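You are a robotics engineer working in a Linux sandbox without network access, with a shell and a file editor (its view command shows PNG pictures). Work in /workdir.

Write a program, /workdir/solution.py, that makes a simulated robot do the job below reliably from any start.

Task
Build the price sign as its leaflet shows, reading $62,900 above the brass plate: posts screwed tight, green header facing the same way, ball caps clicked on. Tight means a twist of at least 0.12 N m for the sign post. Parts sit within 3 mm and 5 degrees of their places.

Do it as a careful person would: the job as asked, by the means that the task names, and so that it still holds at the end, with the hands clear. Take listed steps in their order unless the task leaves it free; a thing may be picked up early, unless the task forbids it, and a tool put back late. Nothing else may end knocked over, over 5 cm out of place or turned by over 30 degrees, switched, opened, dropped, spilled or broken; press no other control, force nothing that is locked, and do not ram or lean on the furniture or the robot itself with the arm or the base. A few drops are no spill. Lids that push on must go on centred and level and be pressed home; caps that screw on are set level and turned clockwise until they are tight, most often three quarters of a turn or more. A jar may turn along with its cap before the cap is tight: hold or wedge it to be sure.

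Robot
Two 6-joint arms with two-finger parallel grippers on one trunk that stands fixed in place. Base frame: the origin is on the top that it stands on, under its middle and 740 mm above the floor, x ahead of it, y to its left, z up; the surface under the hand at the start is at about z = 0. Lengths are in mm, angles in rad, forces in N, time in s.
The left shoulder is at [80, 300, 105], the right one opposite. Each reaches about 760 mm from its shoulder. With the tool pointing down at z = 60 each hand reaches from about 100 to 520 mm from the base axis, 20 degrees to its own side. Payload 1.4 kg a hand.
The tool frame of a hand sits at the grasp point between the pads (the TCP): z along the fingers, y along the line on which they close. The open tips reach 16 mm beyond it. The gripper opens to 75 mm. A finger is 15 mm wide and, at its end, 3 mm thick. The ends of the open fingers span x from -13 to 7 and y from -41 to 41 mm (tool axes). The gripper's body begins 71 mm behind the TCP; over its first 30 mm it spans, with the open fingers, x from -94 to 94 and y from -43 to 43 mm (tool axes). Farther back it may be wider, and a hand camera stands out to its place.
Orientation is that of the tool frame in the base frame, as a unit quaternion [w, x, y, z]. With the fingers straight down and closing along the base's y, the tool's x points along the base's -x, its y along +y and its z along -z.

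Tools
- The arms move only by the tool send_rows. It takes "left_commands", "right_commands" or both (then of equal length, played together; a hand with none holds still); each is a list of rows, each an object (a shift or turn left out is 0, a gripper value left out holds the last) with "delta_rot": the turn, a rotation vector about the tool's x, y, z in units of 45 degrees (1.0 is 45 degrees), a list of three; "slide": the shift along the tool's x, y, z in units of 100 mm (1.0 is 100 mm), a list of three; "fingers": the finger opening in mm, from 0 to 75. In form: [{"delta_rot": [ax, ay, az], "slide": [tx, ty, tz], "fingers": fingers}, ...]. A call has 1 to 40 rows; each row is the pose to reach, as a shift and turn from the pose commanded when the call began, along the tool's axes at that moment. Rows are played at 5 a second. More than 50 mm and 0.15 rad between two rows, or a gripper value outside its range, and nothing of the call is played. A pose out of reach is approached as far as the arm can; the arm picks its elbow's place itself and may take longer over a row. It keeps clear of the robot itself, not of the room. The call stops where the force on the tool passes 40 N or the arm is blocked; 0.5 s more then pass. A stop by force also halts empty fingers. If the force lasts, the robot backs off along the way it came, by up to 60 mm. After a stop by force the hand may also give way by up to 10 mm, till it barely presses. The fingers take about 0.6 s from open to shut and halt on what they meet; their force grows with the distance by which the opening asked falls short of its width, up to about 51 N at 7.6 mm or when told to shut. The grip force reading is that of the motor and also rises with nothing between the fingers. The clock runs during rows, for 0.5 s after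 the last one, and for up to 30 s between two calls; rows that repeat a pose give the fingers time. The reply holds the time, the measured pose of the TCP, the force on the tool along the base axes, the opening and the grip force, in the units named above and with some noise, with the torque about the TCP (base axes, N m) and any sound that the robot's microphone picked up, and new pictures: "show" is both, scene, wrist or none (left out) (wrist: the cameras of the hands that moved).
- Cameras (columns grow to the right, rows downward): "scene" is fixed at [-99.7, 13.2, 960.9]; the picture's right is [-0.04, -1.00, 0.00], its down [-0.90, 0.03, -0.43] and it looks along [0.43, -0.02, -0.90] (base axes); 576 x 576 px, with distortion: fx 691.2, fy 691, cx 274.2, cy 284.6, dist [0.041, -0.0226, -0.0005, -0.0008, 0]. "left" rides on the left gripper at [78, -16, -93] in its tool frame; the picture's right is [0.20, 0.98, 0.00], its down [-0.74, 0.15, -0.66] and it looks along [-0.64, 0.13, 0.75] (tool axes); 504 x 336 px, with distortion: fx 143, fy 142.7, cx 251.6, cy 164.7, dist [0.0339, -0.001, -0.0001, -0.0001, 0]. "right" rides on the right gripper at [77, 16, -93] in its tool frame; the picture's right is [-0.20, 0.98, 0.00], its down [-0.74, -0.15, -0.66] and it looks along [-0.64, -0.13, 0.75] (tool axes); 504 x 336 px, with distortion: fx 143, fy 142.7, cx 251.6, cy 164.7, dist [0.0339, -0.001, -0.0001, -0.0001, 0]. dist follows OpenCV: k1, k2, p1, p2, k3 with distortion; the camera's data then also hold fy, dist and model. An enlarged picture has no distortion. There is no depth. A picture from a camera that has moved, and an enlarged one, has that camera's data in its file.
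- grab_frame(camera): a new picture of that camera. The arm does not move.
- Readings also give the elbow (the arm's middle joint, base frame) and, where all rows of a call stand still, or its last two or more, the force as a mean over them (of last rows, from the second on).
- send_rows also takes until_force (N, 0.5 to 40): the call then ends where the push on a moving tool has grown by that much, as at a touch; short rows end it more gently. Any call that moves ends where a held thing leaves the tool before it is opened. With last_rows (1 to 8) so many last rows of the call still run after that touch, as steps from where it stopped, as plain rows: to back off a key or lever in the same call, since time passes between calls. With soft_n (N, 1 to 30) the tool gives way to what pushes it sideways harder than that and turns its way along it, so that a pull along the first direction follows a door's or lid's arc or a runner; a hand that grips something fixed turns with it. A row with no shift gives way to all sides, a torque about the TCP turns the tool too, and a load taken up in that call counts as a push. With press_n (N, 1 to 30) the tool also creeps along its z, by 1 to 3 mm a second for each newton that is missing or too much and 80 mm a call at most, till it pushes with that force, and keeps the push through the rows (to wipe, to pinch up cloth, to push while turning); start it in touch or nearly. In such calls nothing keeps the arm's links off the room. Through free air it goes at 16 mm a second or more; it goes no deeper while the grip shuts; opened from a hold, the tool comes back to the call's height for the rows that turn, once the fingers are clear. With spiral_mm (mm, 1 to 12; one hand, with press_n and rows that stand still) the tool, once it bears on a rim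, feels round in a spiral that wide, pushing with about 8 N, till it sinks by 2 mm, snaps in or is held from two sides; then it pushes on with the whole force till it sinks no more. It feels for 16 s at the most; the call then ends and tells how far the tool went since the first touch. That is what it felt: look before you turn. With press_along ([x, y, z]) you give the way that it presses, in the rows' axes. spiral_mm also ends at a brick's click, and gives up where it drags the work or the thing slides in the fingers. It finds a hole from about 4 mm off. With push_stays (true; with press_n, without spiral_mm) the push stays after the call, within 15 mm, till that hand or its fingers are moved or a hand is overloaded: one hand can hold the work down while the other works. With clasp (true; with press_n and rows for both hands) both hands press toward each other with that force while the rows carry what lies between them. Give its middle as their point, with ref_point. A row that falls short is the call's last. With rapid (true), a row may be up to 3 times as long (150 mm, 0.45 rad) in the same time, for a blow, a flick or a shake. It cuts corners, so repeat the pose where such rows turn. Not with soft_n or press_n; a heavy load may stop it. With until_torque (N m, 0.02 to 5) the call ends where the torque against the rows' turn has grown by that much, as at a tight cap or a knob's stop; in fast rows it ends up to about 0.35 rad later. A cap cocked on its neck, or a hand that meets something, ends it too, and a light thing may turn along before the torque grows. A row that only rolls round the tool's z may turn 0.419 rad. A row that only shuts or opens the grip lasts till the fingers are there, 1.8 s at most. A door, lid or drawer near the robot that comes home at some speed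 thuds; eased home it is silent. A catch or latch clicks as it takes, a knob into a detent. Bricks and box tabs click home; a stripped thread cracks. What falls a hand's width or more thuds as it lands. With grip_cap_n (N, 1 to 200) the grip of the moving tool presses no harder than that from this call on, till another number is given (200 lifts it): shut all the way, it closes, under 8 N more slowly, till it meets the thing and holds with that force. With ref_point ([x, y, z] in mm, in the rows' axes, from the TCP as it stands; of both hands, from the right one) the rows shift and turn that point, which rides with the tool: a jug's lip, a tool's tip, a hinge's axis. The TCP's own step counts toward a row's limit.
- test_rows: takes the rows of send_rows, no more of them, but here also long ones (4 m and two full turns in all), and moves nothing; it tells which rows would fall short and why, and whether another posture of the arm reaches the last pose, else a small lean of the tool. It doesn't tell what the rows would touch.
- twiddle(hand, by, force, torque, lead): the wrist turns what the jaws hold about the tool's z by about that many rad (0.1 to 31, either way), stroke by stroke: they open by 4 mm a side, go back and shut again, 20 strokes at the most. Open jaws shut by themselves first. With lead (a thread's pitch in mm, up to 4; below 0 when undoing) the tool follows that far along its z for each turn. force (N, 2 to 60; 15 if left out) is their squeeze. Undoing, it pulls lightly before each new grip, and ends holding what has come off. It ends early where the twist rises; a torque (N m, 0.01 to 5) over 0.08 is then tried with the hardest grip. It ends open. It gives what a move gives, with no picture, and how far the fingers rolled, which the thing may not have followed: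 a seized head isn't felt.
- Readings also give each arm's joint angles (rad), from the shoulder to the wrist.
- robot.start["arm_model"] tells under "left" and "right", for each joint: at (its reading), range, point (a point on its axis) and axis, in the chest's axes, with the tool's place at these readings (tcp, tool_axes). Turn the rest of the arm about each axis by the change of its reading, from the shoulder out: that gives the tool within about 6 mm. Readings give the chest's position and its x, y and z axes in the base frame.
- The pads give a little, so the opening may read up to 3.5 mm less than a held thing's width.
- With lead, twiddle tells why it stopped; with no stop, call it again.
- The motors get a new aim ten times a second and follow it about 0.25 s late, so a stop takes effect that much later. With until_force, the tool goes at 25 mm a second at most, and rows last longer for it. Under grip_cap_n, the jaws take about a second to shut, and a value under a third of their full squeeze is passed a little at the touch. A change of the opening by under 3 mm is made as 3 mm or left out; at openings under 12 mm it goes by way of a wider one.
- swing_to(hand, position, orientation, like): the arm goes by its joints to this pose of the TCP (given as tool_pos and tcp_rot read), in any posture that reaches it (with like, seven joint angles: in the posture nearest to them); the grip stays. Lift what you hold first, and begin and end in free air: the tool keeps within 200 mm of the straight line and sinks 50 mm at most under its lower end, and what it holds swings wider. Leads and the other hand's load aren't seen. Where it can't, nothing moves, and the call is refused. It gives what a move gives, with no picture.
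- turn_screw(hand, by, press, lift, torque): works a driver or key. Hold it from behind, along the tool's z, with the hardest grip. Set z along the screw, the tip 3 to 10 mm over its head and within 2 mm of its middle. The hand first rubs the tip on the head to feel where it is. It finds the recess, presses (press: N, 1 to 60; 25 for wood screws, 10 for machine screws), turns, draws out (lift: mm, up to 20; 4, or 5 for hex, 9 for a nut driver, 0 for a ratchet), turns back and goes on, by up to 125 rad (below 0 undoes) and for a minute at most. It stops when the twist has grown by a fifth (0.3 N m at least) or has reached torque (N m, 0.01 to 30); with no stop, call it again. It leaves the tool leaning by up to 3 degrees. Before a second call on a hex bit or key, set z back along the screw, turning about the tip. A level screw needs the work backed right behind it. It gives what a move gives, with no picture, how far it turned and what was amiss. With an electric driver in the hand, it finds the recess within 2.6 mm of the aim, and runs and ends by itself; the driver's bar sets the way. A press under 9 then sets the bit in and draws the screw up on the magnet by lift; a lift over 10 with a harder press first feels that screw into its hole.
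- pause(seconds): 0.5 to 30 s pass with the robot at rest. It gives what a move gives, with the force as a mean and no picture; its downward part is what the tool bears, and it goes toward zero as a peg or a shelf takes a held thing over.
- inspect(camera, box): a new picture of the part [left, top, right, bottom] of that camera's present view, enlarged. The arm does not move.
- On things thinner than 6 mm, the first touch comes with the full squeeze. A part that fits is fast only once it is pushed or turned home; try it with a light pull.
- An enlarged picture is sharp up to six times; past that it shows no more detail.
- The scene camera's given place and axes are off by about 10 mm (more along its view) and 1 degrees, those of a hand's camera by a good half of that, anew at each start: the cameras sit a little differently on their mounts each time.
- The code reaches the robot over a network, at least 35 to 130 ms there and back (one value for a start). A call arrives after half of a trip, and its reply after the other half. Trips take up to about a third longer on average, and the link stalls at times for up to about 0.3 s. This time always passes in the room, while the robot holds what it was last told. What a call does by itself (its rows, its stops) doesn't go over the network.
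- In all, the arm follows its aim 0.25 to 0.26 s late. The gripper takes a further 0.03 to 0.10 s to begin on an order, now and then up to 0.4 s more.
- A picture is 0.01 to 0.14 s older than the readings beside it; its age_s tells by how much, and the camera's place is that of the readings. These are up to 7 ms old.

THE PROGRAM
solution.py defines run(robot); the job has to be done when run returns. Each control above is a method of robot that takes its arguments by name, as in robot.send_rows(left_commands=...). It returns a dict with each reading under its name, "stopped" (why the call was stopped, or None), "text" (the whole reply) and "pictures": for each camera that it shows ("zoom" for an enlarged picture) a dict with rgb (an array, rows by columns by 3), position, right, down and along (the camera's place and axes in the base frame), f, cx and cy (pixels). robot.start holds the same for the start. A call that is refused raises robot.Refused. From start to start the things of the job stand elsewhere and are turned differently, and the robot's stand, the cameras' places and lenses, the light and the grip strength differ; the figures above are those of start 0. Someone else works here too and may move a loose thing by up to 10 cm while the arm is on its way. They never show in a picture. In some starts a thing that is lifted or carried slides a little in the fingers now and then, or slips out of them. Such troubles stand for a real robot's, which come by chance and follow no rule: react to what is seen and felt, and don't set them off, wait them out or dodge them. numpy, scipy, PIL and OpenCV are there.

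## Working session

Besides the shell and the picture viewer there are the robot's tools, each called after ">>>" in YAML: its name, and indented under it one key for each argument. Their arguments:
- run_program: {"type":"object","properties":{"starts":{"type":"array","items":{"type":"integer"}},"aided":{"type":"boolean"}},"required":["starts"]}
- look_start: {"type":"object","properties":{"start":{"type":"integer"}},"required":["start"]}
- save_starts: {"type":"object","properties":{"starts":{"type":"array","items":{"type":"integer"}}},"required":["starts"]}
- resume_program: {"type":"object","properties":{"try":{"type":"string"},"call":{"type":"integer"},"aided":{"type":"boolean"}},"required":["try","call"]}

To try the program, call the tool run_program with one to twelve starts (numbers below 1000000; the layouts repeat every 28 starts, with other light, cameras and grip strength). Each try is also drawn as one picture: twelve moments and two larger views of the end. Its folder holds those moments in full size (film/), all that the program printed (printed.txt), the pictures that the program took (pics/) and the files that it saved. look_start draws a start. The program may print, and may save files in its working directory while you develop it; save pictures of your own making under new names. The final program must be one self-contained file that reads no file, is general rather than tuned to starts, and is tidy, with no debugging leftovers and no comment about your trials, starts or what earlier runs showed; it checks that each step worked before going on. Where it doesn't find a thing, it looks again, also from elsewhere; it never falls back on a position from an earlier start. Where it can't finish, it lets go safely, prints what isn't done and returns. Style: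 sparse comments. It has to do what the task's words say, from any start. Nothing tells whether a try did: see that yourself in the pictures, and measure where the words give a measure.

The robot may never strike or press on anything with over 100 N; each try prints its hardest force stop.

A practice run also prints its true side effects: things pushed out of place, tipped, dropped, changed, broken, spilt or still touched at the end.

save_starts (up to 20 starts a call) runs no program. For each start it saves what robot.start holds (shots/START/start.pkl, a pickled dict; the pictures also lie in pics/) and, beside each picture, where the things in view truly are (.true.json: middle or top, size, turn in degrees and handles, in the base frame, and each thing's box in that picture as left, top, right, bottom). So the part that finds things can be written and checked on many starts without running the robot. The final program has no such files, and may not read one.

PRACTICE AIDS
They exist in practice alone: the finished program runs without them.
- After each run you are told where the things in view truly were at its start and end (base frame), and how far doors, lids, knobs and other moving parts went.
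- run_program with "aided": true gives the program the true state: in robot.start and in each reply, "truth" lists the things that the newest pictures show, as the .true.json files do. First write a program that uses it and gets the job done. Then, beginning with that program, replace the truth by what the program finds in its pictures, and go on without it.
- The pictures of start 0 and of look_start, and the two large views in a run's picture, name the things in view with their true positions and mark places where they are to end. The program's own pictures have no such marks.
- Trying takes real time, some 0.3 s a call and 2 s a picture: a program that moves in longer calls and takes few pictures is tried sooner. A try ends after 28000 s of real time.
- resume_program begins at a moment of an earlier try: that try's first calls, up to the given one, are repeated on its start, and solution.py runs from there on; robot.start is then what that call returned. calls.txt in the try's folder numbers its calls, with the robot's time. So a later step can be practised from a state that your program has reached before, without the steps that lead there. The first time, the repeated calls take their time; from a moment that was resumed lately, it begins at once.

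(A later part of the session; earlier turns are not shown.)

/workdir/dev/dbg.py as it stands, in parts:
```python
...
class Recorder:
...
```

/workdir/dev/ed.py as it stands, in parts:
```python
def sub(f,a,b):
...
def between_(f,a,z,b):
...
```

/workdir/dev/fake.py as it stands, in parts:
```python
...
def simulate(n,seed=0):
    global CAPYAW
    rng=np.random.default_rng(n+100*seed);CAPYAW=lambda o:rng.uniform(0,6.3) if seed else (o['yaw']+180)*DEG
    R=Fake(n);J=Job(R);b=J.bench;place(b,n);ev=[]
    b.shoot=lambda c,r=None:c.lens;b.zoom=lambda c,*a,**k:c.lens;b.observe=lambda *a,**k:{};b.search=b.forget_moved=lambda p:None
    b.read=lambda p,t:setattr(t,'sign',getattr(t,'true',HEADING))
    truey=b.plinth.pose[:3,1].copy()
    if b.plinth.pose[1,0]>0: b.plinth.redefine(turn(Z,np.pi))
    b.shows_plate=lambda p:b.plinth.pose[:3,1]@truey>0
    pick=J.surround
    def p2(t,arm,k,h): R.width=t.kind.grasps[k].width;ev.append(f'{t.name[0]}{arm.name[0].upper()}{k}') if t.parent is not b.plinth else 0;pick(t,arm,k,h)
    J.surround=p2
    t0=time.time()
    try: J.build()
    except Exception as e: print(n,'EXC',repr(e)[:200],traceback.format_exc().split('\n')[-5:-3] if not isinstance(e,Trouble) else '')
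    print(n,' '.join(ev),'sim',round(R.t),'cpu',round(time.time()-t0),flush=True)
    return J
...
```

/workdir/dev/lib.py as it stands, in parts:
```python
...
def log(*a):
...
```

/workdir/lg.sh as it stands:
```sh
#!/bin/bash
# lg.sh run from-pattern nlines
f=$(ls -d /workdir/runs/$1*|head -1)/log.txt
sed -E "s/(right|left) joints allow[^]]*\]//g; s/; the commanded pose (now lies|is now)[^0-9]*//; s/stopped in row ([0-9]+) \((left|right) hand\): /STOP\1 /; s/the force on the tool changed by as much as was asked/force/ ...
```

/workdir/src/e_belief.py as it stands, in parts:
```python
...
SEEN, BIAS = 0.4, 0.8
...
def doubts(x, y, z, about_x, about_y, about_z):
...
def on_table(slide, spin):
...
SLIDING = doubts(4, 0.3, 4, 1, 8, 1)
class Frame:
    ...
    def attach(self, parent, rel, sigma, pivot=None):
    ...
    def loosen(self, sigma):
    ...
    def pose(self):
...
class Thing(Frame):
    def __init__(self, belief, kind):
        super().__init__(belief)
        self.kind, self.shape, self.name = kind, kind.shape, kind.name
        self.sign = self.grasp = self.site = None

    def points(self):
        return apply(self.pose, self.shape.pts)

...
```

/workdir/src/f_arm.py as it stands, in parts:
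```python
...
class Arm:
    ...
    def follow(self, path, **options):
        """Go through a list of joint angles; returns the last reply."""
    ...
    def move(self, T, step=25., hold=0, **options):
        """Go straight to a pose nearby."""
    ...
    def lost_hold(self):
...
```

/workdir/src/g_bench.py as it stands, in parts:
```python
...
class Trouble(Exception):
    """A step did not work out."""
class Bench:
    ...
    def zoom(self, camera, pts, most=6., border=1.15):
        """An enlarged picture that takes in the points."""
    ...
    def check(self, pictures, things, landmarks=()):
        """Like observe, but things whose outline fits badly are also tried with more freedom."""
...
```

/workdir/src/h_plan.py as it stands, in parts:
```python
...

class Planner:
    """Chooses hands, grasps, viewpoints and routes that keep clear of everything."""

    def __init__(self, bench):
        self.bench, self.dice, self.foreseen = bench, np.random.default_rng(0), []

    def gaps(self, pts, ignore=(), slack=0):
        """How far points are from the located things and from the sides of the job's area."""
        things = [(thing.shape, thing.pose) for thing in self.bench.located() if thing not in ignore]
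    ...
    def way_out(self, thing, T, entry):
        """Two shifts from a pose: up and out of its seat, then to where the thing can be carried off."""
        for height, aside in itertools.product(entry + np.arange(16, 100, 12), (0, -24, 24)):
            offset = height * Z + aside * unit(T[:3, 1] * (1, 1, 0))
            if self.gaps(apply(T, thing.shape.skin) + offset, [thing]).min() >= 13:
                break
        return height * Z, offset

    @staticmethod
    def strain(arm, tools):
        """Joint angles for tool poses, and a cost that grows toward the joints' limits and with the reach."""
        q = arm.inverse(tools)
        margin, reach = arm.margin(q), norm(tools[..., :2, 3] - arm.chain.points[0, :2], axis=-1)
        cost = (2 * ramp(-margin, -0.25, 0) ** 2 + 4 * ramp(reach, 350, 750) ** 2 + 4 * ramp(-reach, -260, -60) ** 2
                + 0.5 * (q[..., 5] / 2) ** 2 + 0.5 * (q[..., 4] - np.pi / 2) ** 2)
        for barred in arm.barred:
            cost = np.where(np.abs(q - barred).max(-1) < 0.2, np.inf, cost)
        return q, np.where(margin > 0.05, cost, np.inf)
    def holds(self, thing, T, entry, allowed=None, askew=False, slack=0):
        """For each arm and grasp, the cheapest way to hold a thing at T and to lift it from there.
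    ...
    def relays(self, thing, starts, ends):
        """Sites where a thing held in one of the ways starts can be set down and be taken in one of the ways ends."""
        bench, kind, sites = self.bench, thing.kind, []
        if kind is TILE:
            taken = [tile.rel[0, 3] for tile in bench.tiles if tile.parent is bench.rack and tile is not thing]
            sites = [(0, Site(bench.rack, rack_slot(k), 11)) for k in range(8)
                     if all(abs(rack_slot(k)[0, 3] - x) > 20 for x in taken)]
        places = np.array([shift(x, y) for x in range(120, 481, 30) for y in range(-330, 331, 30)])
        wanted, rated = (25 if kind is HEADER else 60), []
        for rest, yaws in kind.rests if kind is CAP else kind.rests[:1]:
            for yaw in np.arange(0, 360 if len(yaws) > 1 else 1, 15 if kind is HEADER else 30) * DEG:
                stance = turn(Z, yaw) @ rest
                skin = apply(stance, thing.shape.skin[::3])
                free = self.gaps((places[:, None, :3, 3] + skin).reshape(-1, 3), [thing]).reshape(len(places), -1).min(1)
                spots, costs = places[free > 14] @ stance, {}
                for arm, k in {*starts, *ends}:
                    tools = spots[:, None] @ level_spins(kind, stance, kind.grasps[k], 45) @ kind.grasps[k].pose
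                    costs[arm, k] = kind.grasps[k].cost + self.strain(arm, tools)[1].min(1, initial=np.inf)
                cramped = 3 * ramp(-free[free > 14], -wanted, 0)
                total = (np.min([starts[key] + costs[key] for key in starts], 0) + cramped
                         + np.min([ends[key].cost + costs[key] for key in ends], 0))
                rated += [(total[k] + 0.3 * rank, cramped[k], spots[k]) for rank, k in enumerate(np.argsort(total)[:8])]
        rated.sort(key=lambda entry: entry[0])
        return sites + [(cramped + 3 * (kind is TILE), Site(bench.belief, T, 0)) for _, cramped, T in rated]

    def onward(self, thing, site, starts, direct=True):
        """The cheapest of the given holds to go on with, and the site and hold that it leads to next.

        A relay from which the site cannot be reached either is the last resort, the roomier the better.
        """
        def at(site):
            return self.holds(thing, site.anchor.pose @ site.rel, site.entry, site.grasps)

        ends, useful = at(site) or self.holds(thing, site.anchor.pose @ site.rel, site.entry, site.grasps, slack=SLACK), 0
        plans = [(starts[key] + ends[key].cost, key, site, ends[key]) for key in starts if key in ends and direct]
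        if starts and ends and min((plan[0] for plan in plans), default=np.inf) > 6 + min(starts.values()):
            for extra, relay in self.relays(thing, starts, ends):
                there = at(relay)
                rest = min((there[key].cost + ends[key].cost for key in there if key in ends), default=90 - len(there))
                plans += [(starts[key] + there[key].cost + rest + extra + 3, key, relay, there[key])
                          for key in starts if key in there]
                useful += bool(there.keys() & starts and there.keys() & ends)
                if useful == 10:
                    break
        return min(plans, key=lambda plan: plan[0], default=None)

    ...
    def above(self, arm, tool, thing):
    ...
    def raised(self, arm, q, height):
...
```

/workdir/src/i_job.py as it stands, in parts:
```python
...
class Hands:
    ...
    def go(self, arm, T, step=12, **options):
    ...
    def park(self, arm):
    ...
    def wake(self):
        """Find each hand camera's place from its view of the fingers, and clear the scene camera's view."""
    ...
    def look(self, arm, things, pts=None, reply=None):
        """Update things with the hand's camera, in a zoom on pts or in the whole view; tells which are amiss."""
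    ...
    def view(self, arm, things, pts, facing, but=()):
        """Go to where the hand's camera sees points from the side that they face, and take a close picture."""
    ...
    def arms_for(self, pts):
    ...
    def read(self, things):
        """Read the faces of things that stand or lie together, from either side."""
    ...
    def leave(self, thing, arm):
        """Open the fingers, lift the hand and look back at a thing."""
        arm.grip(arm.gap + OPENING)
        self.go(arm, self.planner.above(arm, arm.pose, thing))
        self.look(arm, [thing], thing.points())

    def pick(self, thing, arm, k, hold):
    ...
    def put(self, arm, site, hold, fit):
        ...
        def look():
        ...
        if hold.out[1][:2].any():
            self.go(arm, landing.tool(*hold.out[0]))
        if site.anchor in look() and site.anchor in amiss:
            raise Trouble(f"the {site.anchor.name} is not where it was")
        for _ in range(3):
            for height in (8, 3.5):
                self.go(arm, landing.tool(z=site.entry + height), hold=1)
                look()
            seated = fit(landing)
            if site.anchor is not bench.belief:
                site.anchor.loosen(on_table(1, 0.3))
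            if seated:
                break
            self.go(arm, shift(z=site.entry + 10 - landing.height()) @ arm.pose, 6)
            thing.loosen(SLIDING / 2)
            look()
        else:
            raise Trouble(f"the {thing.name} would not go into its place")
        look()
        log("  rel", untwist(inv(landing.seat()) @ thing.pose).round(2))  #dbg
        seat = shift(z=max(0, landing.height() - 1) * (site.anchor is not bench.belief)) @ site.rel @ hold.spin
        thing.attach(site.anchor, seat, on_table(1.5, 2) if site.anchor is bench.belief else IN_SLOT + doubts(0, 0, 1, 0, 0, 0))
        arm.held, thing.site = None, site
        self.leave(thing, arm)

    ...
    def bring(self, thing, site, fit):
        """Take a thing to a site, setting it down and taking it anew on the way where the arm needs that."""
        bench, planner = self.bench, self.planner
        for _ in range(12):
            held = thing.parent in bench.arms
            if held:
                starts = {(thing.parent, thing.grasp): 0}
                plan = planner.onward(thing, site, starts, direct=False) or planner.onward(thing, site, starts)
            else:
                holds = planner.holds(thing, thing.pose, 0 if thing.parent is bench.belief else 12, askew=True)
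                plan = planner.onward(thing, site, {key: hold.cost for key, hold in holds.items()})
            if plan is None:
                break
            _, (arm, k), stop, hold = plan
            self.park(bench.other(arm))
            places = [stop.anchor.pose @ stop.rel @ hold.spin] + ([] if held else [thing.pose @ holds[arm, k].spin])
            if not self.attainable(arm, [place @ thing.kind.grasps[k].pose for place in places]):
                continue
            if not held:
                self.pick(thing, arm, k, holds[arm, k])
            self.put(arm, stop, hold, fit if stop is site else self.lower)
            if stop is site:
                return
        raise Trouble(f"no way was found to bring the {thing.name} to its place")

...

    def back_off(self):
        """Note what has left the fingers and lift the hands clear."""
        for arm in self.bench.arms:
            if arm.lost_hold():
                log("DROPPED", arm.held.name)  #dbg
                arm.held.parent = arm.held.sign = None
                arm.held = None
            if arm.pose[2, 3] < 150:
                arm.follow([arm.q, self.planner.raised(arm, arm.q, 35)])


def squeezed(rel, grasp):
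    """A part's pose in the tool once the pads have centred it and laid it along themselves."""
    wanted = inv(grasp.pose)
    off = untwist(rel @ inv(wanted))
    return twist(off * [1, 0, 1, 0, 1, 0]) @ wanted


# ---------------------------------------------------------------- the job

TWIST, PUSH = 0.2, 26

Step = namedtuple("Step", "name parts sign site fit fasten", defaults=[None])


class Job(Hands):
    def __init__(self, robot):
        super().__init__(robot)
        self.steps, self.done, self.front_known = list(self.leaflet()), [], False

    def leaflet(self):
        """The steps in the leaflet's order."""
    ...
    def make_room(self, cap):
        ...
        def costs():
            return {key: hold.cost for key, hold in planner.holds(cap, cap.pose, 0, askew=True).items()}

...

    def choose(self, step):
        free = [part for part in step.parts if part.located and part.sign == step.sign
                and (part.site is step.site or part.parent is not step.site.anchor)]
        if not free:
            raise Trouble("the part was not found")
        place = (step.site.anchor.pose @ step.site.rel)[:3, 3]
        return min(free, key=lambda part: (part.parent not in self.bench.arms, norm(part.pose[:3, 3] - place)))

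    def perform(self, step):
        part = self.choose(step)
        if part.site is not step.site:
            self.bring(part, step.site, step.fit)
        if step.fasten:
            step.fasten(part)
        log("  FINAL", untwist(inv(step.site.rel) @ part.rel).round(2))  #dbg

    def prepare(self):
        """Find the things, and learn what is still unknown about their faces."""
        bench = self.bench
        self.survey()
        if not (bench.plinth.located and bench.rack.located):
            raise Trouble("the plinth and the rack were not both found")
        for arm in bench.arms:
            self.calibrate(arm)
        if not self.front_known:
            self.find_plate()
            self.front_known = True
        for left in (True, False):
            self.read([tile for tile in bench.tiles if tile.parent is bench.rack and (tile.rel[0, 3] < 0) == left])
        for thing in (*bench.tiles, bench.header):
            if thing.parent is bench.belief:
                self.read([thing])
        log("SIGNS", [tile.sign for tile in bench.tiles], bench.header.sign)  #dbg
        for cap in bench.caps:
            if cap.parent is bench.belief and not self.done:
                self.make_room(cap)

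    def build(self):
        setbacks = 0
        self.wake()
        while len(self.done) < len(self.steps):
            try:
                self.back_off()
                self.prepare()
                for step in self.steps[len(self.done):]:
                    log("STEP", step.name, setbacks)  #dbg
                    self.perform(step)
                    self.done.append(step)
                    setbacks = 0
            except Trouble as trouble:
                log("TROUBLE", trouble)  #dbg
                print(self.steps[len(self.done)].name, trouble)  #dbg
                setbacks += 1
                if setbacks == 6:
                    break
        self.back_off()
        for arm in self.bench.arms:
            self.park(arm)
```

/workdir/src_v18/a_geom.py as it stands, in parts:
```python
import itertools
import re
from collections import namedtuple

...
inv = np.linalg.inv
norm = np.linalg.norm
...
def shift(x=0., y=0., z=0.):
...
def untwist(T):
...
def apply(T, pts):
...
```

View /workdir/v/a.png

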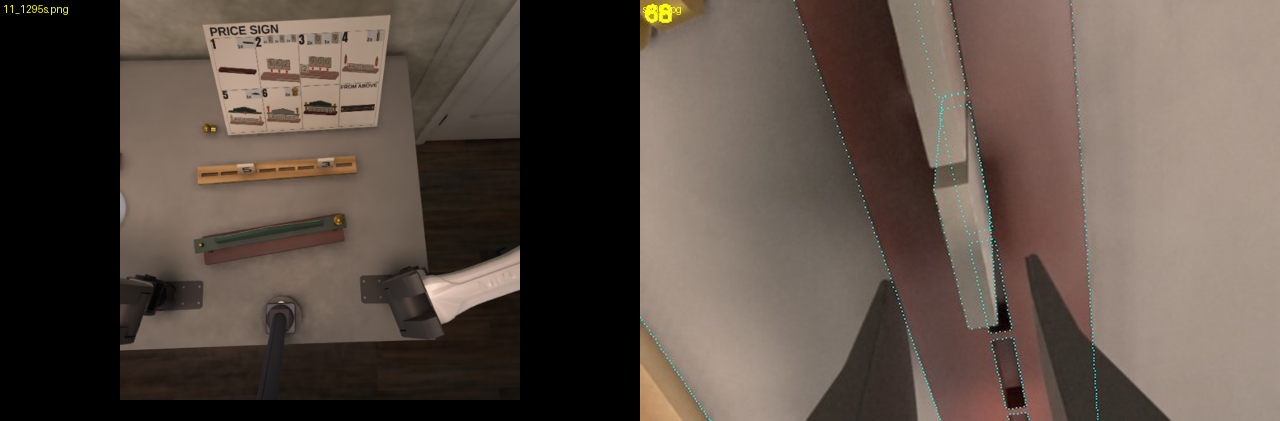

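```bash
cd /workdir; cat > /tmp/e6.py <<'EOF'
exec(open('/workdir/dev/ed.py').read())
sub('e_belief.py','self.sign = self.grasp = self.site = None','self.sign = self.grasp = self.site = None\n        self.seen = True')
sub('e_belief.py','    def points(self):','''    def lose(self):
        self.parent = self.sign = self.site = None

    def points(self):''')
sub('i_job.py','''        self.go(arm, self.planner.above(arm, arm.pose, thing))
        self.look(arm, [thing], thing.points())
''','''        self.go(arm, self.planner.above(arm, arm.pose, thing))
        thing.seen = not self.look(arm, [thing], thing.points())[1]
''')
between_('i_job.py','            seated = fit(landing)','        log("  rel"','''            seated = fit(landing)
            if site.anchor is not bench.belief:
                site.anchor.loosen(on_table(1, 0.3))
            if seated:
                look()
                if landing.height() < max(site.entry - 2, 9):
                    break
            self.go(arm, shift(z=site.entry + 10 - landing.height()) @ arm.pose, 6)
            thing.loosen(SLIDING / 2)
            look()
        else:
            raise Trouble(f"the {thing.name} would not go into its place")
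''')
between_('i_job.py','    def back_off(self):','def squeezed(','''    def back_off(self):
        """Note what has left the fingers and lift the hands clear."""
        for arm in self.bench.arms:
            if arm.lost_hold():
                log("DROPPED", arm.held.name)  #dbg
                arm.held.lose()
                arm.held = None
            if arm.pose[2, 3] < 150:
                arm.follow([arm.q, self.planner.raised(arm, arm.q, 35)])

    def let_go(self, arm):
        """Set down what a hand holds on a free place or, failing that, right below the hand."""
        thing = arm.held
        with contextlib.suppress(Trouble):
            if plan := self.planner.aside(thing, {(arm, thing.grasp): 0}):
                self.put(arm, *plan[1:], self.lower)
        if arm.held:
            for _ in range(5):
                height = thing.points()[:, 2].min()
                if height < 0 or arm.move(shift(z=-min(height + 4, 80)) @ arm.pose, 4, until_force=6)["stopped"]:
                    break
            thing.attach(self.bench.belief, thing.pose, on_table(3, 5))
            arm.held = None
            self.leave(thing, arm)


''')
sub('a_geom.py','import itertools','import contextlib\nimport itertools')
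sub('h_plan.py','''    @staticmethod
    def lifted(''','''    def aside(self, thing, starts):
        """The first relay where a thing held in one of the ways starts can be set down: the way, the site, the hold."""
        for _, site in self.relays(thing, starts, starts):
            there = self.holds(thing, site.anchor.pose @ site.rel, site.entry)
            if keys := there.keys() & starts:
                key = min(keys, key=lambda key: starts[key] + there[key].cost)
                return key, site, there[key]
        return None

    @staticmethod
    def lifted(''')
between_('h_plan.py','                total = (np.min([starts[key]','                rated +=','''                come, go = (np.min([ways[key] + costs[key] for key in ways], 0) for ways in (starts, ends))
                total = come + np.minimum(go, 50) + cramped
''')
sub('h_plan.py','for extra, relay in self.relays(thing, starts, ends):','for extra, relay in self.relays(thing, starts, prices(ends)):')
sub('h_plan.py','class Planner:','''def prices(holds):
    return {key: hold.cost for key, hold in holds.items()}


class Planner:''')
sub('i_job.py','{key: hold.cost for key, hold in holds.items()})','prices(holds))')
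sub('i_job.py','return {key: hold.cost for key, hold in planner.holds(cap, cap.pose, 0, askew=True).items()}','return prices(planner.holds(cap, cap.pose, 0, askew=True))')
sub('i_job.py','list(self.leaflet()), [], False','list(self.leaflet()), {}, False')
between_('i_job.py','    def choose(self, step):','    def prepare(self):','''    def choose(self, step):
        free = [part for part in step.parts if part.located and part.sign == step.sign and part not in self.done.values()]
        if not free:
            raise Trouble("the part was not found")
        place = (step.site.anchor.pose @ step.site.rel)[:3, 3]
        return min(free, key=lambda part: (part.parent not in self.bench.arms, norm(part.pose[:3, 3] - place)))

    def perform(self, step):
        part = self.choose(step)
        if part.site is not step.site:
            self.bring(part, step.site, step.fit)
        if step.fasten:
            step.fasten(part)
        log("  FINAL", untwist(inv(step.site.rel) @ part.rel).round(2))  #dbg
        self.confirm(part)
        self.done[step.name] = part

    def confirm(self, part):
        """Check that a part sits in its place; one that was missed there is first looked for from elsewhere."""
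        pts = apply(part.pose, part.shape.centre + part.shape.radius / 4 * np.array([X, -X, Z, -Z]))
        for arm in self.arms_for(pts):
            if not part.seen:
                log("  MISSED", part.name)  #dbg
                part.loosen(doubts(0.5, 0.5, 3, 1, 1, 1))
                pic = self.view(arm, [], pts, Z, self.bench.things)
                part.seen = pic and not self.look(arm, [part], part.points())[1]
        if not part.seen:
            part.lose()
            raise Trouble(f"the {part.name} is not in its place")
        if (part.rel - part.site.rel)[2, 3] > 5:
            part.site = None
            raise Trouble(f"the {part.name} is not fully home")

    def review(self):
        """With the hands clear, look over all that is built."""
        bench = self.bench
        for arm in bench.arms:
            self.park(arm)
        parts = list(self.done.values())
        shares = bench.check([bench.zoom(bench.scene, np.vstack([part.points() for part in parts]))], [bench.plinth], parts)
        for name, part in list(self.done.items()):
            part.seen = shares.get(part, 1) > SEEN
            del self.done[name]
            self.confirm(part)
            self.done[name] = part

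''')
between_('i_job.py','    def build(self):',None,'''    def undone(self):
        return [step for step in self.steps if step.name not in self.done]

    def build(self):
        """Work through the steps; after a setback, look at everything anew and go on."""
        setbacks = Counter()
        self.wake()
        while True:
            try:
                self.back_off()
                self.prepare()
                for step in self.undone():
                    log("STEP", step.name)  #dbg
                    self.perform(step)
                return self.review()
            except (Trouble, self.bench.robot.Refused) as trouble:
                log("TROUBLE", trouble)  #dbg
                print(f"Setback with {len(self.done)} steps done: {trouble}")
                setbacks[len(self.done)] += 1
                if setbacks[len(self.done)] == 6:
                    return

    def finish(self):
        """Leave the hands empty and clear."""
        self.back_off()
        for arm in self.bench.arms:
            if arm.held:
                self.let_go(arm)
            with contextlib.suppress(Trouble):
                self.park(arm)


def run(robot):
    robot = Recorder(robot)  #dbg
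    job = Job(robot)
    for stage in (job.build, job.finish):
        try:
            stage()
        except Exception as error:
            traceback.print_exc()  #dbg
            print(f"Broke off: {error!r}")
    undone = [step.name for step in job.undone()]
    print("Not done: " + ", ".join(undone) if undone else "The sign is built.")
''')
sub('a_geom.py','from collections import namedtuple','from collections import Counter, namedtuple')
EOF
python3 /tmp/e6.py; sed -i 's/b.observe=lambda \*a,\*\*k:{}/b.observe=lambda pics,things,*a,**k:{t:1 for t in things}/' dev/fake.py;  (timeout 570 python3 dev/fake.py "[2,17,20]" > /tmp/f1.txt 2>&1 & timeout 570 python3 dev/fake.py "[0,11,24]" > /tmp/f2.txt 2>&1; wait); cat /tmp/f1.txt /tmp/f2.txt | cut -c1-170 | sed -E 's/ t[LR][0-9]+//g'; python3 build.py
```

```text
2 pL0 pR0 hL3 cL5 cR10 sim 548 cpu 19
17 pL0 pR0 hL8 hL11 cL10 cR5 sim 583 cpu 25
20 pL1 pL0 pR0 hR10 cL10 cR6 sim 614 cpu 24
0 pL0 pR0 hR10 cL8 cR4 sim 567 cpu 21
11 pR0 pL0 hR2 hL10 cR8 cL9 cR4 sim 723 cpu 45
24 cL14 pR0 pL0 hL10 cL4 cL8 sim 699 cpu 37
2073 lines
```

>>> run_program:
  starts: [57,59,62,68,76,80,67,56]
  aided: true

```text
start 57: the program ran to its end; ended at 998 s after 703 calls; force stops 0; side effects: none; picture: runs/020_start57/film.png
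truly, at the start (base frame, mm): sign plinth middle [197.0, 20.0, 19.0], turned 96.0 degrees; zero tile middle [372.0, 190.0, 38.0], turned -87.0 degrees; nine tile middle [375.0, 138.0, 38.0], turned -87.0 degrees; dollar tile middle [380.0, 34.0, 38.0], turned -87.0 degrees; two tile middle [383.0, -18.0, 38.0], turned -87.0 degrees; zero tile middle [385.0, -70.0, 38.0], turned -87.0 degrees; six tile middle [391.0, -173.0, 38.0], turned -87.0 degrees; sign header middle [452.0, 5.0, 40.0], turned -90.0 degrees; sign post middle [286.0, 195.0, 47.0], turned -65.0 degrees; sign post middle [399.0, -250.0, 47.0], turned -106.0 degrees; ball cap middle [506.0, 197.0, 12.0], turned -91.0 degrees; ball cap middle [293.0, -59.0, 12.0], turned -166.0 degrees; light bulb middle [420.0, 462.0, 38.0], turned -90.0 degrees; three tile middle [388.0, -121.0, 38.0], turned -87.0 degrees; five tile middle [377.0, 86.0, 38.0], turned -87.0 degrees; light bulb middle [420.0, 510.0, 38.0], turned -90.0 degrees
truly, at the end (base frame, mm): sign plinth middle [195.0, 19.0, 19.0], turned 97.0 degrees; nine tile middle [192.0, 42.0, 45.0], turned 97.0 degrees; dollar tile middle [210.0, -98.0, 45.0], turned 97.0 degrees; two tile middle [198.0, -4.0, 45.0], turned 97.0 degrees; six tile middle [204.0, -51.0, 45.0], turned 97.0 degrees; sign header middle [194.0, 20.0, 136.0], turned 97.0 degrees; sign post middle [174.0, 180.0, 73.0], turned -142.0 degrees; sign post middle [215.0, -141.0, 73.0], turned 17.0 degrees; ball cap middle [509.0, 197.0, 12.0], turned -22.0 degrees; ball cap middle [292.0, -190.0, 12.0], turned 57.0 degrees; reflector middle [285.0, 485.0, 20.0], turned -90.0 degrees; light bulb middle [420.0, 462.0, 38.0], turned -90.0 degrees; bulb block middle [420.0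, 510.0, 9.0], turned -90.0 degrees
Setback with 9 steps done: the cap is not where it was
Setback with 9 steps done: the cap is not where it was
Setback with 9 steps done: the cap is not where it was
Setback with 9 steps done: the cap is not where it was
Setback with 9 steps done: the cap is not where it was
Setback with 9 steps done: the cap is not where it was
Not done: left cap, right cap

start 59: the program ran to its end; ended at 384 s after 314 calls; force stops 0; side effects: none; picture: runs/020_start59/film.png
truly, at the start (base frame, mm): sign plinth middle [172.0, 11.0, 19.0], turned -68.0 degrees; zero tile middle [386.0, 108.0, 38.0], turned -89.0 degrees; nine tile middle [388.0, 56.0, 38.0], turned -89.0 degrees; dollar tile middle [390.0, -48.0, 38.0], turned -89.0 degrees; two tile middle [391.0, -100.0, 38.0], turned -89.0 degrees; zero tile middle [393.0, -152.0, 38.0], turned -89.0 degrees; six tile middle [395.0, -256.0, 38.0], turned -89.0 degrees; sign header middle [457.0, -101.0, 40.0], turned -92.0 degrees; sign post middle [307.0, 144.0, 47.0], turned -98.0 degrees; sign post middle [221.0, -407.0, 47.0], turned -61.0 degrees; ball cap middle [449.0, 239.0, 12.0], turned -60.0 degrees; ball cap middle [375.0, -409.0, 12.0], turned -160.0 degrees; light bulb middle [420.0, 362.0, 38.0], turned -90.0 degrees; three tile middle [394.0, -204.0, 38.0], turned -89.0 degrees; light bulb middle [420.0, 410.0, 38.0], turned -90.0 degrees; bulb block middle [420.0, 410.0, 9.0], turned -90.0 degrees
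truly, at the end (base frame, mm): sign plinth middle [168.0, 9.0, 19.0], turned -67.0 degrees; zero tile middle [213.0, -99.0, 45.0], turned -67.0 degrees; nine tile middle [176.0, -12.0, 45.0], turned -67.0 degrees; dollar tile middle [121.0, 116.0, 45.0], turned -67.0 degrees; two tile middle [158.0, 30.0, 45.0], turned -68.0 degrees; zero tile middle [195.0, -56.0, 45.0], turned -67.0 degrees; six tile middle [140.0, 74.0, 45.0], turned -67.0 degrees; sign header middle [457.0, -101.0, 40.0], turned -92.0 degrees; sign post middle [104.0, 158.0, 73.0], turned -95.0 degrees; sign post middle [221.0, -407.0, 47.0], turned -61.0 degrees; ball cap middle [449.0, 239.0, 12.0], turned -60.0 degrees; ball cap middle [375.0, -409.0, 12.0], turned -160.0 degrees; reflector middle [285.0, 385.0, 20.0], turned -90.0 degrees; light bulb middle [420.0, 458.0, 38.0], turned -90.0 degrees; light bulb middle [420.0, 410.0, 38.0], turned -90.0 degrees; bulb block middle [420.0, 410.0, 9.0], turned -90.0 degrees
Setback with 7 steps done: the part was not found
Setback with 7 steps done: the part was not found
Setback with 7 steps done: the part was not found
Setback with 7 steps done: the part was not found
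Setback with 7 steps done: the part was not found
Setback with 7 steps done: the part was not found
Not done: right post, header, left cap, right cap

start 62: the program ran to its end; ended at 894 s after 608 calls; force stops 0; side effects: none; picture: runs/020_start62/film.png
truly, at the start (base frame, mm): sign plinth middle [233.0, -172.0, 19.0], turned -92.0 degrees; zero tile middle [345.0, 214.0, 38.0], turned -84.0 degrees; nine tile middle [351.0, 162.0, 38.0], turned -84.0 degrees; dollar tile middle [362.0, 59.0, 38.0], turned -84.0 degrees; two tile middle [367.0, 7.0, 38.0], turned -84.0 degrees; zero tile middle [373.0, -44.0, 38.0], turned -84.0 degrees; six tile middle [384.0, -148.0, 38.0], turned -84.0 degrees; sign header middle [454.0, 228.0, 40.0], turned -88.0 degrees; sign post middle [244.0, 150.0, 47.0], turned -96.0 degrees; sign post middle [365.0, -233.0, 47.0], turned -64.0 degrees; ball cap middle [268.0, 215.0, 12.0], turned -49.0 degrees; ball cap middle [151.0, -140.0, 12.0], turned 135.0 degrees; light bulb middle [420.0, 462.0, 38.0], turned -90.0 degrees; five tile middle [356.0, 111.0, 38.0], turned -84.0 degrees; three tile middle [379.0, -96.0, 38.0], turned -84.0 degrees; light bulb middle [420.0, 510.0, 38.0], turned -90.0 degrees
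truly, at the end (base frame, mm): sign plinth middle [235.0, -176.0, 19.0], turned -93.0 degrees; zero tile middle [228.0, -293.0, 45.0], turned -93.0 degrees; nine tile middle [233.0, -199.0, 45.0], turned -93.0 degrees; dollar tile middle [240.0, -58.0, 45.0], turned -93.0 degrees; two tile middle [236.0, -152.0, 45.0], turned -93.0 degrees; zero tile middle [231.0, -246.0, 45.0], turned -93.0 degrees; six tile middle [238.0, -106.0, 45.0], turned -93.0 degrees; sign header middle [234.0, -175.0, 136.0], turned -93.0 degrees; sign post middle [243.0, -14.0, 73.0], turned -14.0 degrees; sign post middle [227.0, -337.0, 73.0], turned -103.0 degrees; ball cap middle [227.0, -337.0, 127.0], turned -171.0 degrees; ball cap middle [243.0, -14.0, 127.0], turned 115.0 degrees
The sign is built.

start 68: the program ran to its end; ended at 1064 s after 718 calls; force stops 0; side effects: none; picture: runs/020_start68/film.png
truly, at the start (base frame, mm): sign plinth middle [203.0, -14.0, 19.0], turned 110.0 degrees; zero tile middle [397.0, 190.0, 38.0], turned -88.0 degrees; nine tile middle [399.0, 138.0, 38.0], turned -88.0 degrees; dollar tile middle [402.0, 34.0, 38.0], turned -88.0 degrees; two tile middle [403.0, -18.0, 38.0], turned -88.0 degrees; zero tile middle [404.0, -70.0, 38.0], turned -88.0 degrees; six tile middle [407.0, -174.0, 38.0], turned -88.0 degrees; sign header middle [470.0, 71.0, 40.0], turned -89.0 degrees; sign post middle [341.0, 165.0, 47.0], turned -58.0 degrees; sign post middle [445.0, -243.0, 47.0], turned -94.0 degrees; ball cap middle [119.0, 217.0, 12.0], turned -78.0 degrees; ball cap middle [258.0, -319.0, 12.0], turned 160.0 degrees; light bulb middle [420.0, 462.0, 38.0], turned -90.0 degrees; three tile middle [406.0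, -122.0, 38.0], turned -88.0 degrees; five tile middle [400.0, 86.0, 38.0], turned -88.0 degrees; light bulb middle [420.0, 510.0, 38.0], turned -90.0 degrees
truly, at the end (base frame, mm): sign plinth middle [202.0, -14.0, 19.0], turned 110.0 degrees; sign header middle [202.0, -15.0, 136.0], turned 110.0 degrees; sign post middle [146.0, 138.0, 73.0], turned -85.0 degrees; sign post middle [258.0, -166.0, 73.0], turned -8.0 degrees; ball cap middle [115.0, 216.0, 12.0], turned -147.0 degrees; ball cap middle [258.0, -166.0, 127.0], turned -105.0 degrees; reflector middle [285.0, 485.0, 20.0], turned -90.0 degrees; light bulb middle [420.0, 462.0, 38.0], turned -90.0 degrees; bulb block middle [420.0, 510.0, 9.0], turned -90.0 degrees
Setback with 9 steps done: the cap would not go into its place
Setback with 10 steps done: no way was found to bring the cap to its place
Setback with 10 steps done: no way was found to bring the cap to its place
Setback with 10 steps done: no way was found to bring the cap to its place
Setback with 10 steps done: no way was found to bring the cap to its place
Setback with 10 steps done: no way was found to bring the cap to its place
Setback with 10 steps done: no way was found to bring the cap to its place
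Not done: right cap

start 76: the program ran to its end; ended at 1139 s after 738 calls; force stops 0; side effects: none; picture: runs/020_start76/film.png
truly, at the start (base frame, mm): sign plinth middle [176.0, -55.0, 19.0], turned -73.0 degrees; zero tile middle [374.0, 66.0, 38.0], turned -98.0 degrees; nine tile middle [367.0, 15.0, 38.0], turned -98.0 degrees; dollar tile middle [353.0, -88.0, 38.0], turned -98.0 degrees; two tile middle [346.0, -140.0, 38.0], turned -98.0 degrees; zero tile middle [339.0, -191.0, 38.0], turned -98.0 degrees; six tile middle [324.0, -294.0, 38.0], turned -98.0 degrees; sign header middle [464.0, -202.0, 40.0], turned -92.0 degrees; sign post middle [485.0, 48.0, 47.0], turned -112.0 degrees; sign post middle [244.0, -381.0, 47.0], turned -112.0 degrees; ball cap middle [467.0, 200.0, 12.0], turned 132.0 degrees; ball cap middle [147.0, -307.0, 12.0], turned 84.0 degrees; light bulb middle [420.0, 362.0, 38.0], turned -90.0 degrees; three tile middle [331.0, -243.0, 38.0], turned -98.0 degrees; light bulb middle [420.0, 410.0, 38.0], turned -90.0 degrees; bulb block middle [420.0, 410.0, 9.0], turned -90.0 degrees
truly, at the end (base frame, mm): sign plinth middle [180.0, -57.0, 19.0], turned -72.0 degrees; zero tile middle [214.0, -169.0, 45.0], turned -72.0 degrees; nine tile middle [185.0, -81.0, 45.0], turned -72.0 degrees; dollar tile middle [142.0, 54.0, 45.0], turned -72.0 degrees; two tile middle [170.0, -35.0, 45.0], turned -72.0 degrees; zero tile middle [200.0, -125.0, 45.0], turned -72.0 degrees; six tile middle [156.0, 9.0, 45.0], turned -72.0 degrees; sign header middle [180.0, -56.0, 136.0], turned -72.0 degrees; sign post middle [131.0, 97.0, 73.0], turned -132.0 degrees; sign post middle [230.0, -211.0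, 73.0], turned -2.0 degrees; ball cap middle [131.0, 97.0, 127.0], turned 141.0 degrees; ball cap middle [122.0, -301.0, 12.0], turned -91.0 degrees; lamp pan middle [305.0, 610.0, 15.0], turned -90.0 degrees; reflector middle [285.0, 385.0, 20.0], turned -90.0 degrees; light bulb middle [420.0, 458.0, 38.0], turned -90.0 degrees; light bulb middle [420.0, 410.0, 38.0], turned -90.0 degrees
Setback with 8 steps done: the header would not go into its place
Setback with 10 steps done: the right arm fell short
Setback with 10 steps done: the cap is not where it was
Setback with 10 steps done: the cap is not where it was
Setback with 10 steps done: the cap is not where it was
Setback with 10 steps done: the cap is not where it was
Setback with 10 steps done: the cap is not where it was
Not done: right cap

start 80: the program ran to its end; ended at 874 s after 599 calls; force stops 0; side effects: none; picture: runs/020_start80/film.png
truly, at the start (base frame, mm): sign plinth middle [171.0, -84.0, 19.0], turned 86.0 degrees; zero tile middle [344.0, 73.0, 38.0], turned -91.0 degrees; nine tile middle [343.0, 21.0, 38.0], turned -91.0 degrees; dollar tile middle [341.0, -83.0, 38.0], turned -91.0 degrees; two tile middle [340.0, -135.0, 38.0], turned -91.0 degrees; zero tile middle [339.0, -187.0, 38.0], turned -91.0 degrees; six tile middle [337.0, -291.0, 38.0], turned -91.0 degrees; sign header middle [431.0, -71.0, 40.0], turned 94.0 degrees; sign post middle [457.0, 140.0, 47.0], turned -79.0 degrees; sign post middle [365.0, -378.0, 47.0], turned -64.0 degrees; ball cap middle [126.0, 137.0, 12.0], turned -44.0 degrees; ball cap middle [274.0, -180.0, 12.0], turned 147.0 degrees; light bulb middle [420.0, 362.0, 38.0], turned -90.0 degrees; three tile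 middle [338.0, -239.0, 38.0], turned -91.0 degrees; light bulb middle [420.0, 410.0, 38.0], turned -90.0 degrees; bulb block middle [420.0, 410.0, 9.0], turned -90.0 degrees
truly, at the end (base frame, mm): sign plinth middle [171.0, -85.0, 19.0], turned 86.0 degrees; zero tile middle [177.0, -14.0, 45.0], turned 86.0 degrees; nine tile middle [173.0, -62.0, 45.0], turned 86.0 degrees; dollar tile middle [164.0, -202.0, 45.0], turned 86.0 degrees; two tile middle [170.0, -108.0, 45.0], turned 86.0 degrees; zero tile middle [180.0, 32.0, 45.0], turned 86.0 degrees; six tile middle [167.0, -156.0, 45.0], turned 86.0 degrees; sign header middle [431.0, -71.0, 40.0], turned 94.0 degrees; sign post middle [457.0, 140.0, 47.0], turned -79.0 degrees; sign post middle [160.0, -246.0, 73.0], turned 74.0 degrees; ball cap middle [126.0, 137.0, 12.0], turned -44.0 degrees; ball cap middle [298.0, 243.0, 12.0], turned 110.0 degrees; lamp pan middle [305.0, 610.0, 15.0], turned -90.0 degrees; reflector middle [285.0, 385.0, 20.0], turned -90.0 degrees; light bulb middle [420.0, 458.0, 38.0], turned -90.0 degrees; light bulb middle [420.0, 410.0, 38.0], turned -90.0 degrees
Setback with 6 steps done: the right arm fell short
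Setback with 6 steps done: the right arm fell short
Setback with 6 steps done: the right arm fell short
Setback with 6 steps done: the right arm fell short
Setback with 6 steps done: the right arm fell short
Setback with 6 steps done: the right arm fell short
Not done: left post, right post, header, left cap, right cap

start 67: the program ran to its end; ended at 986 s after 655 calls; force stops 0; side effects: none; picture: runs/020_start67/film.png
truly, at the start (base frame, mm): sign plinth middle [238.0, 95.0, 19.0], turned 104.0 degrees; zero tile middle [373.0, 206.0, 38.0], turned -90.0 degrees; nine tile middle [373.0, 154.0, 38.0], turned -90.0 degrees; dollar tile middle [374.0, 50.0, 38.0], turned -90.0 degrees; two tile middle [374.0, -2.0, 38.0], turned -90.0 degrees; zero tile middle [375.0, -54.0, 38.0], turned -90.0 degrees; six tile middle [375.0, -158.0, 38.0], turned -90.0 degrees; sign header middle [471.0, -81.0, 40.0], turned -94.0 degrees; sign post middle [252.0, 315.0, 47.0], turned -119.0 degrees; sign post middle [247.0, -236.0, 47.0], turned -113.0 degrees; ball cap middle [325.0, 332.0, 12.0], turned 37.0 degrees; ball cap middle [293.0, -211.0, 12.0], turned -180.0 degrees; light bulb middle [420.0, 462.0, 38.0], turned -90.0 degrees; five tile middle [373.0, 102.0, 38.0], turned -90.0 degrees; three tile middle [375.0, -106.0, 38.0], turned -90.0 degrees; light bulb middle [420.0, 510.0, 38.0], turned -90.0 degrees
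truly, at the end (base frame, mm): sign plinth middle [248.0, 99.0, 19.0], turned 101.0 degrees; zero tile middle [234.0, 168.0, 45.0], turned 101.0 degrees; nine tile middle [243.0, 122.0, 45.0], turned 101.0 degrees; dollar tile middle [272.0, -16.0, 45.0], turned 101.0 degrees; two tile middle [253.0, 76.0, 45.0], turned 101.0 degrees; zero tile middle [226.0, 215.0, 45.0], turned 101.0 degrees; six tile middle [262.0, 30.0, 45.0], turned 101.0 degrees; sign header middle [249.0, 99.0, 136.0], turned 101.0 degrees; sign post middle [216.0, 258.0, 73.0], turned -150.0 degrees; sign post middle [280.0, -60.0, 73.0], turned -162.0 degrees; ball cap middle [216.0, 258.0, 127.0], turned -91.0 degrees; ball cap middle [280.0, -60.0, 127.0], turned -124.0 degrees; reflector middle [285.0, 485.0, 20.0], turned -90.0 degrees; light bulb middle [420.0, 558.0, 38.0], turned -90.0 degrees; light bulb middle [420.0, 510.0, 38.0], turned -90.0 degrees; light bulb middle [420.0, 462.0, 38.0], turned -90.0 degrees
The sign is built.

start 56: the program ran to its end; ended at 285 s after 203 calls; force stops 0; side effects: none; picture: runs/020_start56/film.png
truly, at the start (base frame, mm): sign plinth middle [180.0, -64.0, 19.0], turned -79.0 degrees; zero tile middle [379.0, 169.0, 38.0], turned -88.0 degrees; nine tile middle [381.0, 118.0, 38.0], turned -88.0 degrees; dollar tile middle [385.0, 14.0, 38.0], turned -88.0 degrees; two tile middle [386.0, -38.0, 38.0], turned -88.0 degrees; zero tile middle [388.0, -90.0, 38.0], turned -88.0 degrees; six tile middle [392.0, -194.0, 38.0], turned -88.0 degrees; sign header middle [462.0, -20.0, 40.0], turned -92.0 degrees; sign post middle [236.0, 331.0, 47.0], turned -81.0 degrees; sign post middle [407.0, -281.0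, 47.0], turned -67.0 degrees; ball cap middle [358.0, 333.0, 12.0], turned 159.0 degrees; ball cap middle [173.0, -299.0, 12.0], turned -178.0 degrees; three tile middle [390.0, -142.0, 38.0], turned -88.0 degrees; light bulb middle [420.0, 462.0, 38.0], turned -90.0 degrees; light bulb middle [420.0, 510.0, 38.0], turned -90.0 degrees; bulb block middle [420.0, 510.0, 9.0], turned -90.0 degrees
truly, at the end (base frame, mm): sign plinth middle [180.0, -64.0, 19.0], turned -79.0 degrees; zero tile middle [379.0, 169.0, 38.0], turned -88.0 degrees; nine tile middle [381.0, 118.0, 38.0], turned -88.0 degrees; dollar tile middle [156.0, 51.0, 45.0], turned -78.0 degrees; two tile middle [262.0, -88.0, 5.0], turned 20.0 degrees; zero tile middle [388.0, -90.0, 38.0], turned -88.0 degrees; six tile middle [165.0, 5.0, 45.0], turned -79.0 degrees; sign header middle [462.0, -20.0, 40.0], turned -92.0 degrees; sign post middle [236.0, 331.0, 47.0], turned -81.0 degrees; sign post middle [407.0, -281.0, 47.0], turned -67.0 degrees; ball cap middle [358.0, 333.0, 12.0], turned 159.0 degrees; ball cap middle [173.0, -299.0, 12.0], turned -178.0 degrees; reflector middle [285.0, 485.0, 20.0], turned -90.0 degrees; light bulb middle [420.0, 558.0, 38.0], turned -90.0 degrees; light bulb middle [420.0, 510.0, 38.0], turned -90.0 degrees; light bulb middle [420.0, 462.0, 38.0], turned -90.0 degrees
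Setback with 2 steps done: the right arm was stopped: stopped in row 7 (right hand): the held thing left the tool; the commanded pose is now the measured one
Setback with 2 steps done: the part was not found
Setback with 2 steps done: the part was not found
Setback with 2 steps done: the part was not found
Setback with 2 steps done: the part was not found
Setback with 2 steps done: the part was not found
Not done: tile 3, tile 4, tile 5, tile 6, left post, right post, header, left cap, right cap
```

```bash
cd /workdir; ./lg.sh 020_start57 "STEP left cap" 75 | grep -vE "err|^$" | cut -c1-170 | head -60; grep -E "^small|^TROUBLE|^PICK cap|^PUT cap" runs/020_start57/log.txt | cut -c1-120
```

```text
STEP left cap
  right 16 rows {} at [ 362.1 -332.9  265.3] F [-1.3  0.2 -2.9] M [ 0.02 -0.03  0.01] gap 29.4 None 811.0
  right 15 rows {} at [ 149.8 -552.4  261.1] F [-0.6 -0.8  1.3] M [ 0.03 -0.02  0.02] gap 29.4 None 814.6
   #597 test_rows every row is in reach
   #598 test_rows every row is in reach
 []
PICK cap None left 6 [277.2 -63.   10.4]
  left 16 rows {} at [420.5 228.  229.3] F [-3.9 -0.3 -3.4] M [ 0.01 -0.06 -0.02] gap 47.6 None 818.5
  left 15 rows {'show': 'wrist'} at [305.3 -58.3  56.7] F [0.6 0.6 1. ] M [0.04 0.05 0.  ] gap 47.6 None 822.0
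  saw {'cap': 0.23, 'plinth': 0.08, 'rack': 0.67, 'header': 0.81}
  saw {'cap': 0.13, 'rack': 0.66, 'header': 0.86}
  saw {'rack': 0.65, 'header': 0.86}
  saw {'cap': 0.9, 'plinth': 0.08, 'rack': 0.66, 'header': 0.81}
  saw {'cap': 0.9, 'rack': 0.64, 'header': 0.86}
  LOOSENED cap
  left 1 rows {} at [302.3 -60.1  52.2] F [ 0.1 -0.4  1.6] M [ 0.    0.02 -0.02] gap 47.6 None 823.6
  saw {'cap': 0.7, 'plinth': 0.0, 'rack': 0.76}
  saw {'cap': 0.7, 'rack': 0.76}
  left 5 rows {'until_force': 15} at [301.1 -58.6  19.3] F [0.7 1.  3.1] M [ 0.   -0.06  0.  ] gap 47.6 None 825.8
  saw {'cap': 0.72, 'plinth': 0.0}
  saw {'cap': 0.72}
  left 1 rows {} at [301.1 -58.8  19. ] F [-2.6  4.4  2. ] M [-0.03 -0.06  0.02] gap 47.2 None 826.8
  left 3 rows {'grip_cap_n': 200} at [301.7 -60.6  19. ] F [-2.1  2.9  2.4] M [-0.01 -0.06  0.06] gap 22.4 None 828.2
  left 3 rows {} at [301.9 -60.4  29.3] F [ 2.3 -2.  -1.2] M [-0.07  0.05  0.02] gap 22.4 None 829.4
PUT cap left [ 216.7 -140.3  107.8]
  left 14 rows {} at [353.5 -21.4 177.8] F [ 2.6 -2.4  2. ] M [0.01 0.03 0.  ] gap 22.4 None 833.1
  left 13 rows {'show': 'wrist'} at [ 215.1 -134.5  161. ] F [ 0.6 -1.1  1.4] M [ 0.06 -0.02  0.06] gap 22.4 None 836.2
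  saw {'cap': 0.63, 'post': 0.96, 'header': 0.78}
  saw {'cap': 0.63, 'post': 0.96, 'header': 0.78}
  left 1 rows {} at [ 214.6 -134.9  163.2] F [-0.4 -1.  -2.8] M [-0.01 -0.03  0.05] gap 22.4 None 837.3
  saw {'cap': 0.25, 'post': 0.63, 'header': 0.4}
  saw {'post': 0.63, 'header': 0.4}
  saw {'cap': 0.36, 'post': 0.63, 'header': 0.4}
  saw {'post': 0.63, 'header': 0.4}
  left 2 rows {} at [ 214.2 -134.3  157.9] F [0.3 0.8 0.9] M [0.03 0.   0.  ] gap 22.4 None 838.9
  saw {'cap': 0.24, 'post': 0.93, 'header': 0.53}
  saw {'post': 0.93, 'header': 0.53}
  saw {'cap': 0.32, 'post': 0.93, 'header': 0.53}
  saw {'post': 0.93, 'header': 0.53}
  left 2 rows {} at [ 214.5 -134.5  152.1] F [-0.2 -0.3  0.9] M [0.04 0.01 0.01] gap 22.4 None 840.4
  saw {'cap': 0.28, 'post': 0.93, 'header': 0.57}
  saw {'post': 0.93, 'header': 0.57}
  saw {'cap': 0.25, 'post': 0.93, 'header': 0.57}
  saw {'post': 0.93, 'header': 0.57}
   #616 send_rows  STOP8 force
  left 9 rows {'until_force': 6} at [ 216.7 -140.4  149. ] F [ 0.3 -0.8 -0.1] M [-0.07 -0.02  0.03] gap 22.4 STOP8 force843.1
  left [ 2.5  -7.07 14.11 -0.18] [-3.5 -0.3  6.6]
  left 8 rows {} at [ 217.  -140.4  148.4] F [-0.3  1.   2.4] M [0.08 0.04 0.01] gap 22.4 None 845.3
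  left [ 2.83 -7.14 13.46 -0.16] [-3.5 -0.1  6.8]
  left 8 rows {} at [ 215.4 -138.8  148.2] F [-0.6  1.7  3.1] M [ 0.08  0.05 -0.02] gap 22.4 None 847.5
  left [ 1.15 -5.09 13.2  -0.17] [-2.4 -0.8  4.5]
  left 8 rows {} at [ 215.1 -138.4  148.3] F [0.5 0.4 4.2] M [ 0.05  0.02 -0.02] gap 22.4 None 849.6
  left [ 0.82 -4.58 13.26 -0.35] [-2.2 -1.   4. ]
  left 8 rows {} at [ 216.  -136.7  148.6] F [-0.3  2.1  4.9] M [ 0.05  0.04 -0.02] gap 22.4 None 851.8
  left [ 1.74 -2.52 13.47  0.05] [-1.5  0.6  2.6]
  left 8 rows {} at [ 215.6 -136.2  148.7] F [-0.2  0.7  4.9] M [0.07 0.04 0.03] gap 22.4 None 854.0
  left [ 1.21 -1.93 13.53 -0.07] [-1.1  0.4  2. ]
  left 8 rows {} at [ 215.  -136.   148.7] F [-0.7 -0.1  3.9] M [0.08 0.05 0.01] gap 22.4 None 856.1
  left [ 0.6  -1.73 13.52 -0.07] [-0.9 -0.1  1.6]
  left 8 rows {} at [ 214.1 -135.3  148.7] F [0.  0.3 3.8] M [ 0.06  0.03 -0.02] gap 22.4 None 858.3
small cap 8097 0.89 [499. 183.  10.] [0.   1.   0.09]
small post 9708 0.89 [ 395. -247.    0.] [0. 0. 1.]
small cap 8178 0.91 [270. -59.  10.] [0.96 0.26 0.09]
small post 8665 0.88 [281. 200.   0.] [0. 0. 1.]
PICK cap None left 6 [277.2 -63.   10.4]
PUT cap left [ 216.7 -140.3  107.8]
PICK cap None right 0 [ 216.8 -140.7  108.3]
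TROUBLE the cap is not where it was
PICK cap None right 0 [ 216.8 -140.2  108.3]
TROUBLE the cap is not where it was
PICK cap None right 0 [ 216.9 -140.4  108.3]
TROUBLE the cap is not where it was
PICK cap None right 0 [ 216.9 -140.5  108.3]
TROUBLE the cap is not where it was
PICK cap None right 0 [ 216.9 -140.6  108.3]
TROUBLE the cap is not where it was
PICK cap None right 0 [ 216.9 -140.6  108.3]
TROUBLE the cap is not where it was
```

```bash
cd /workdir; ./lg.sh 020_start57 "PUT cap" 120 | grep -vE "err|^$" | cut -c1-150 | sed -n '33,75p' | grep -v "8 rows {}"; awk '/PICK cap/{f++} f>=1&&f<=2&&/snap/{printf "%s ", $2}' runs/020_start57/log.txt
```

```text
  left [ 1.21 -1.93 13.53 -0.07] [-1.1  0.4  2. ]
  left [ 0.6  -1.73 13.52 -0.07] [-0.9 -0.1  1.6]
  left [-0.36 -0.86 13.45 -0.17] [-0.3 -0.7  0.6]
  left [ 0.33  0.54 13.33  0.08] [ 0.2  0.5 -0.3]
  left [-1.07 -0.36 13.35 -0.17] [ 0.  -1.1 -0.1]
  left [-0.32  1.45 13.48  0.04] [ 0.7  0.3 -1.3]
  left [ 0.64  1.22 13.32  0.02] [ 0.4  1.1 -0.8]
  left [ 1.43 -0.23 13.37  0.18] [-0.4  1.2  0.7]
  left [-1.93  0.08 13.49 -0.09] [ 0.4 -1.8 -0.7]
  left [-1.62 -1.62 13.17 -0.09] [-0.5 -2.1  0.8]
  left [ 2.3   0.81 13.58  0.2 ] [-0.1  2.4  0.1]
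  left [-1.72  2.1  13.06  0.06] [ 1.3 -0.8 -2.2]
  left [-0.17  6.99  6.91  0.42] [ 3.4  2.5 -5.5]
   #634 send_rows  STOP4 force
  left 6 rows {'until_force': 6} at [ 215.4 -126.8  138.4] F [-1.5  0.7  3.3] M [0.09 0.04 0.03] gap 22.4 STOP4 force881.2
  left [0.75 8.42 2.97 0.37] [ 3.9  3.9 -6.4]
  left 12 rows {'until_force': 26} at [ 223.6 -138.6  134.3] F [-0.5  4.  10.4] M [0.18 0.1  0.02] gap 22.4 None 884.2
  left [10.3  -6.14 -0.33  0.99] [-4.1  7.   8.8]
  saw {'cap': 0.05, 'post': 0.31, 'header': 0.75}
  saw {'post': 0.31, 'header': 0.75}
  saw {'header': 0.76}
  saw {'cap': 0.64, 'post': 0.31, 'header': 0.75}
  saw {'cap': 0.58, 'header': 0.76}
  LOOSENED cap
  left [11.56 -5.93  1.5   1.31] [-4.2  8.2  9.1]
  rel [ 9.85  8.47  1.5   0.01 -0.1   0.02]
  left [11.56 -5.93  1.5   1.31] [-4.2  8.2  9.1]
  left 3 rows {} at [ 221.8 -137.7  128.1] F [-1.1  1.6  5.6] M [ 0.36 -0.01  0.13] gap 44.4 None 886.2
  left 4 rows {} at [ 218.2 -132.1  153.9] F [ 0.8  0.2 -2.2] M [-0.02 -0.02 -0.01] gap 44.4 None 887.6
  saw {'cap': 0.0, 'header': 0.71}
  saw {'header': 0.71}
190 191 192 193 194 195 196 197 198 199 200 201 202 203 204 205 206 207 208 209 210 211 
```

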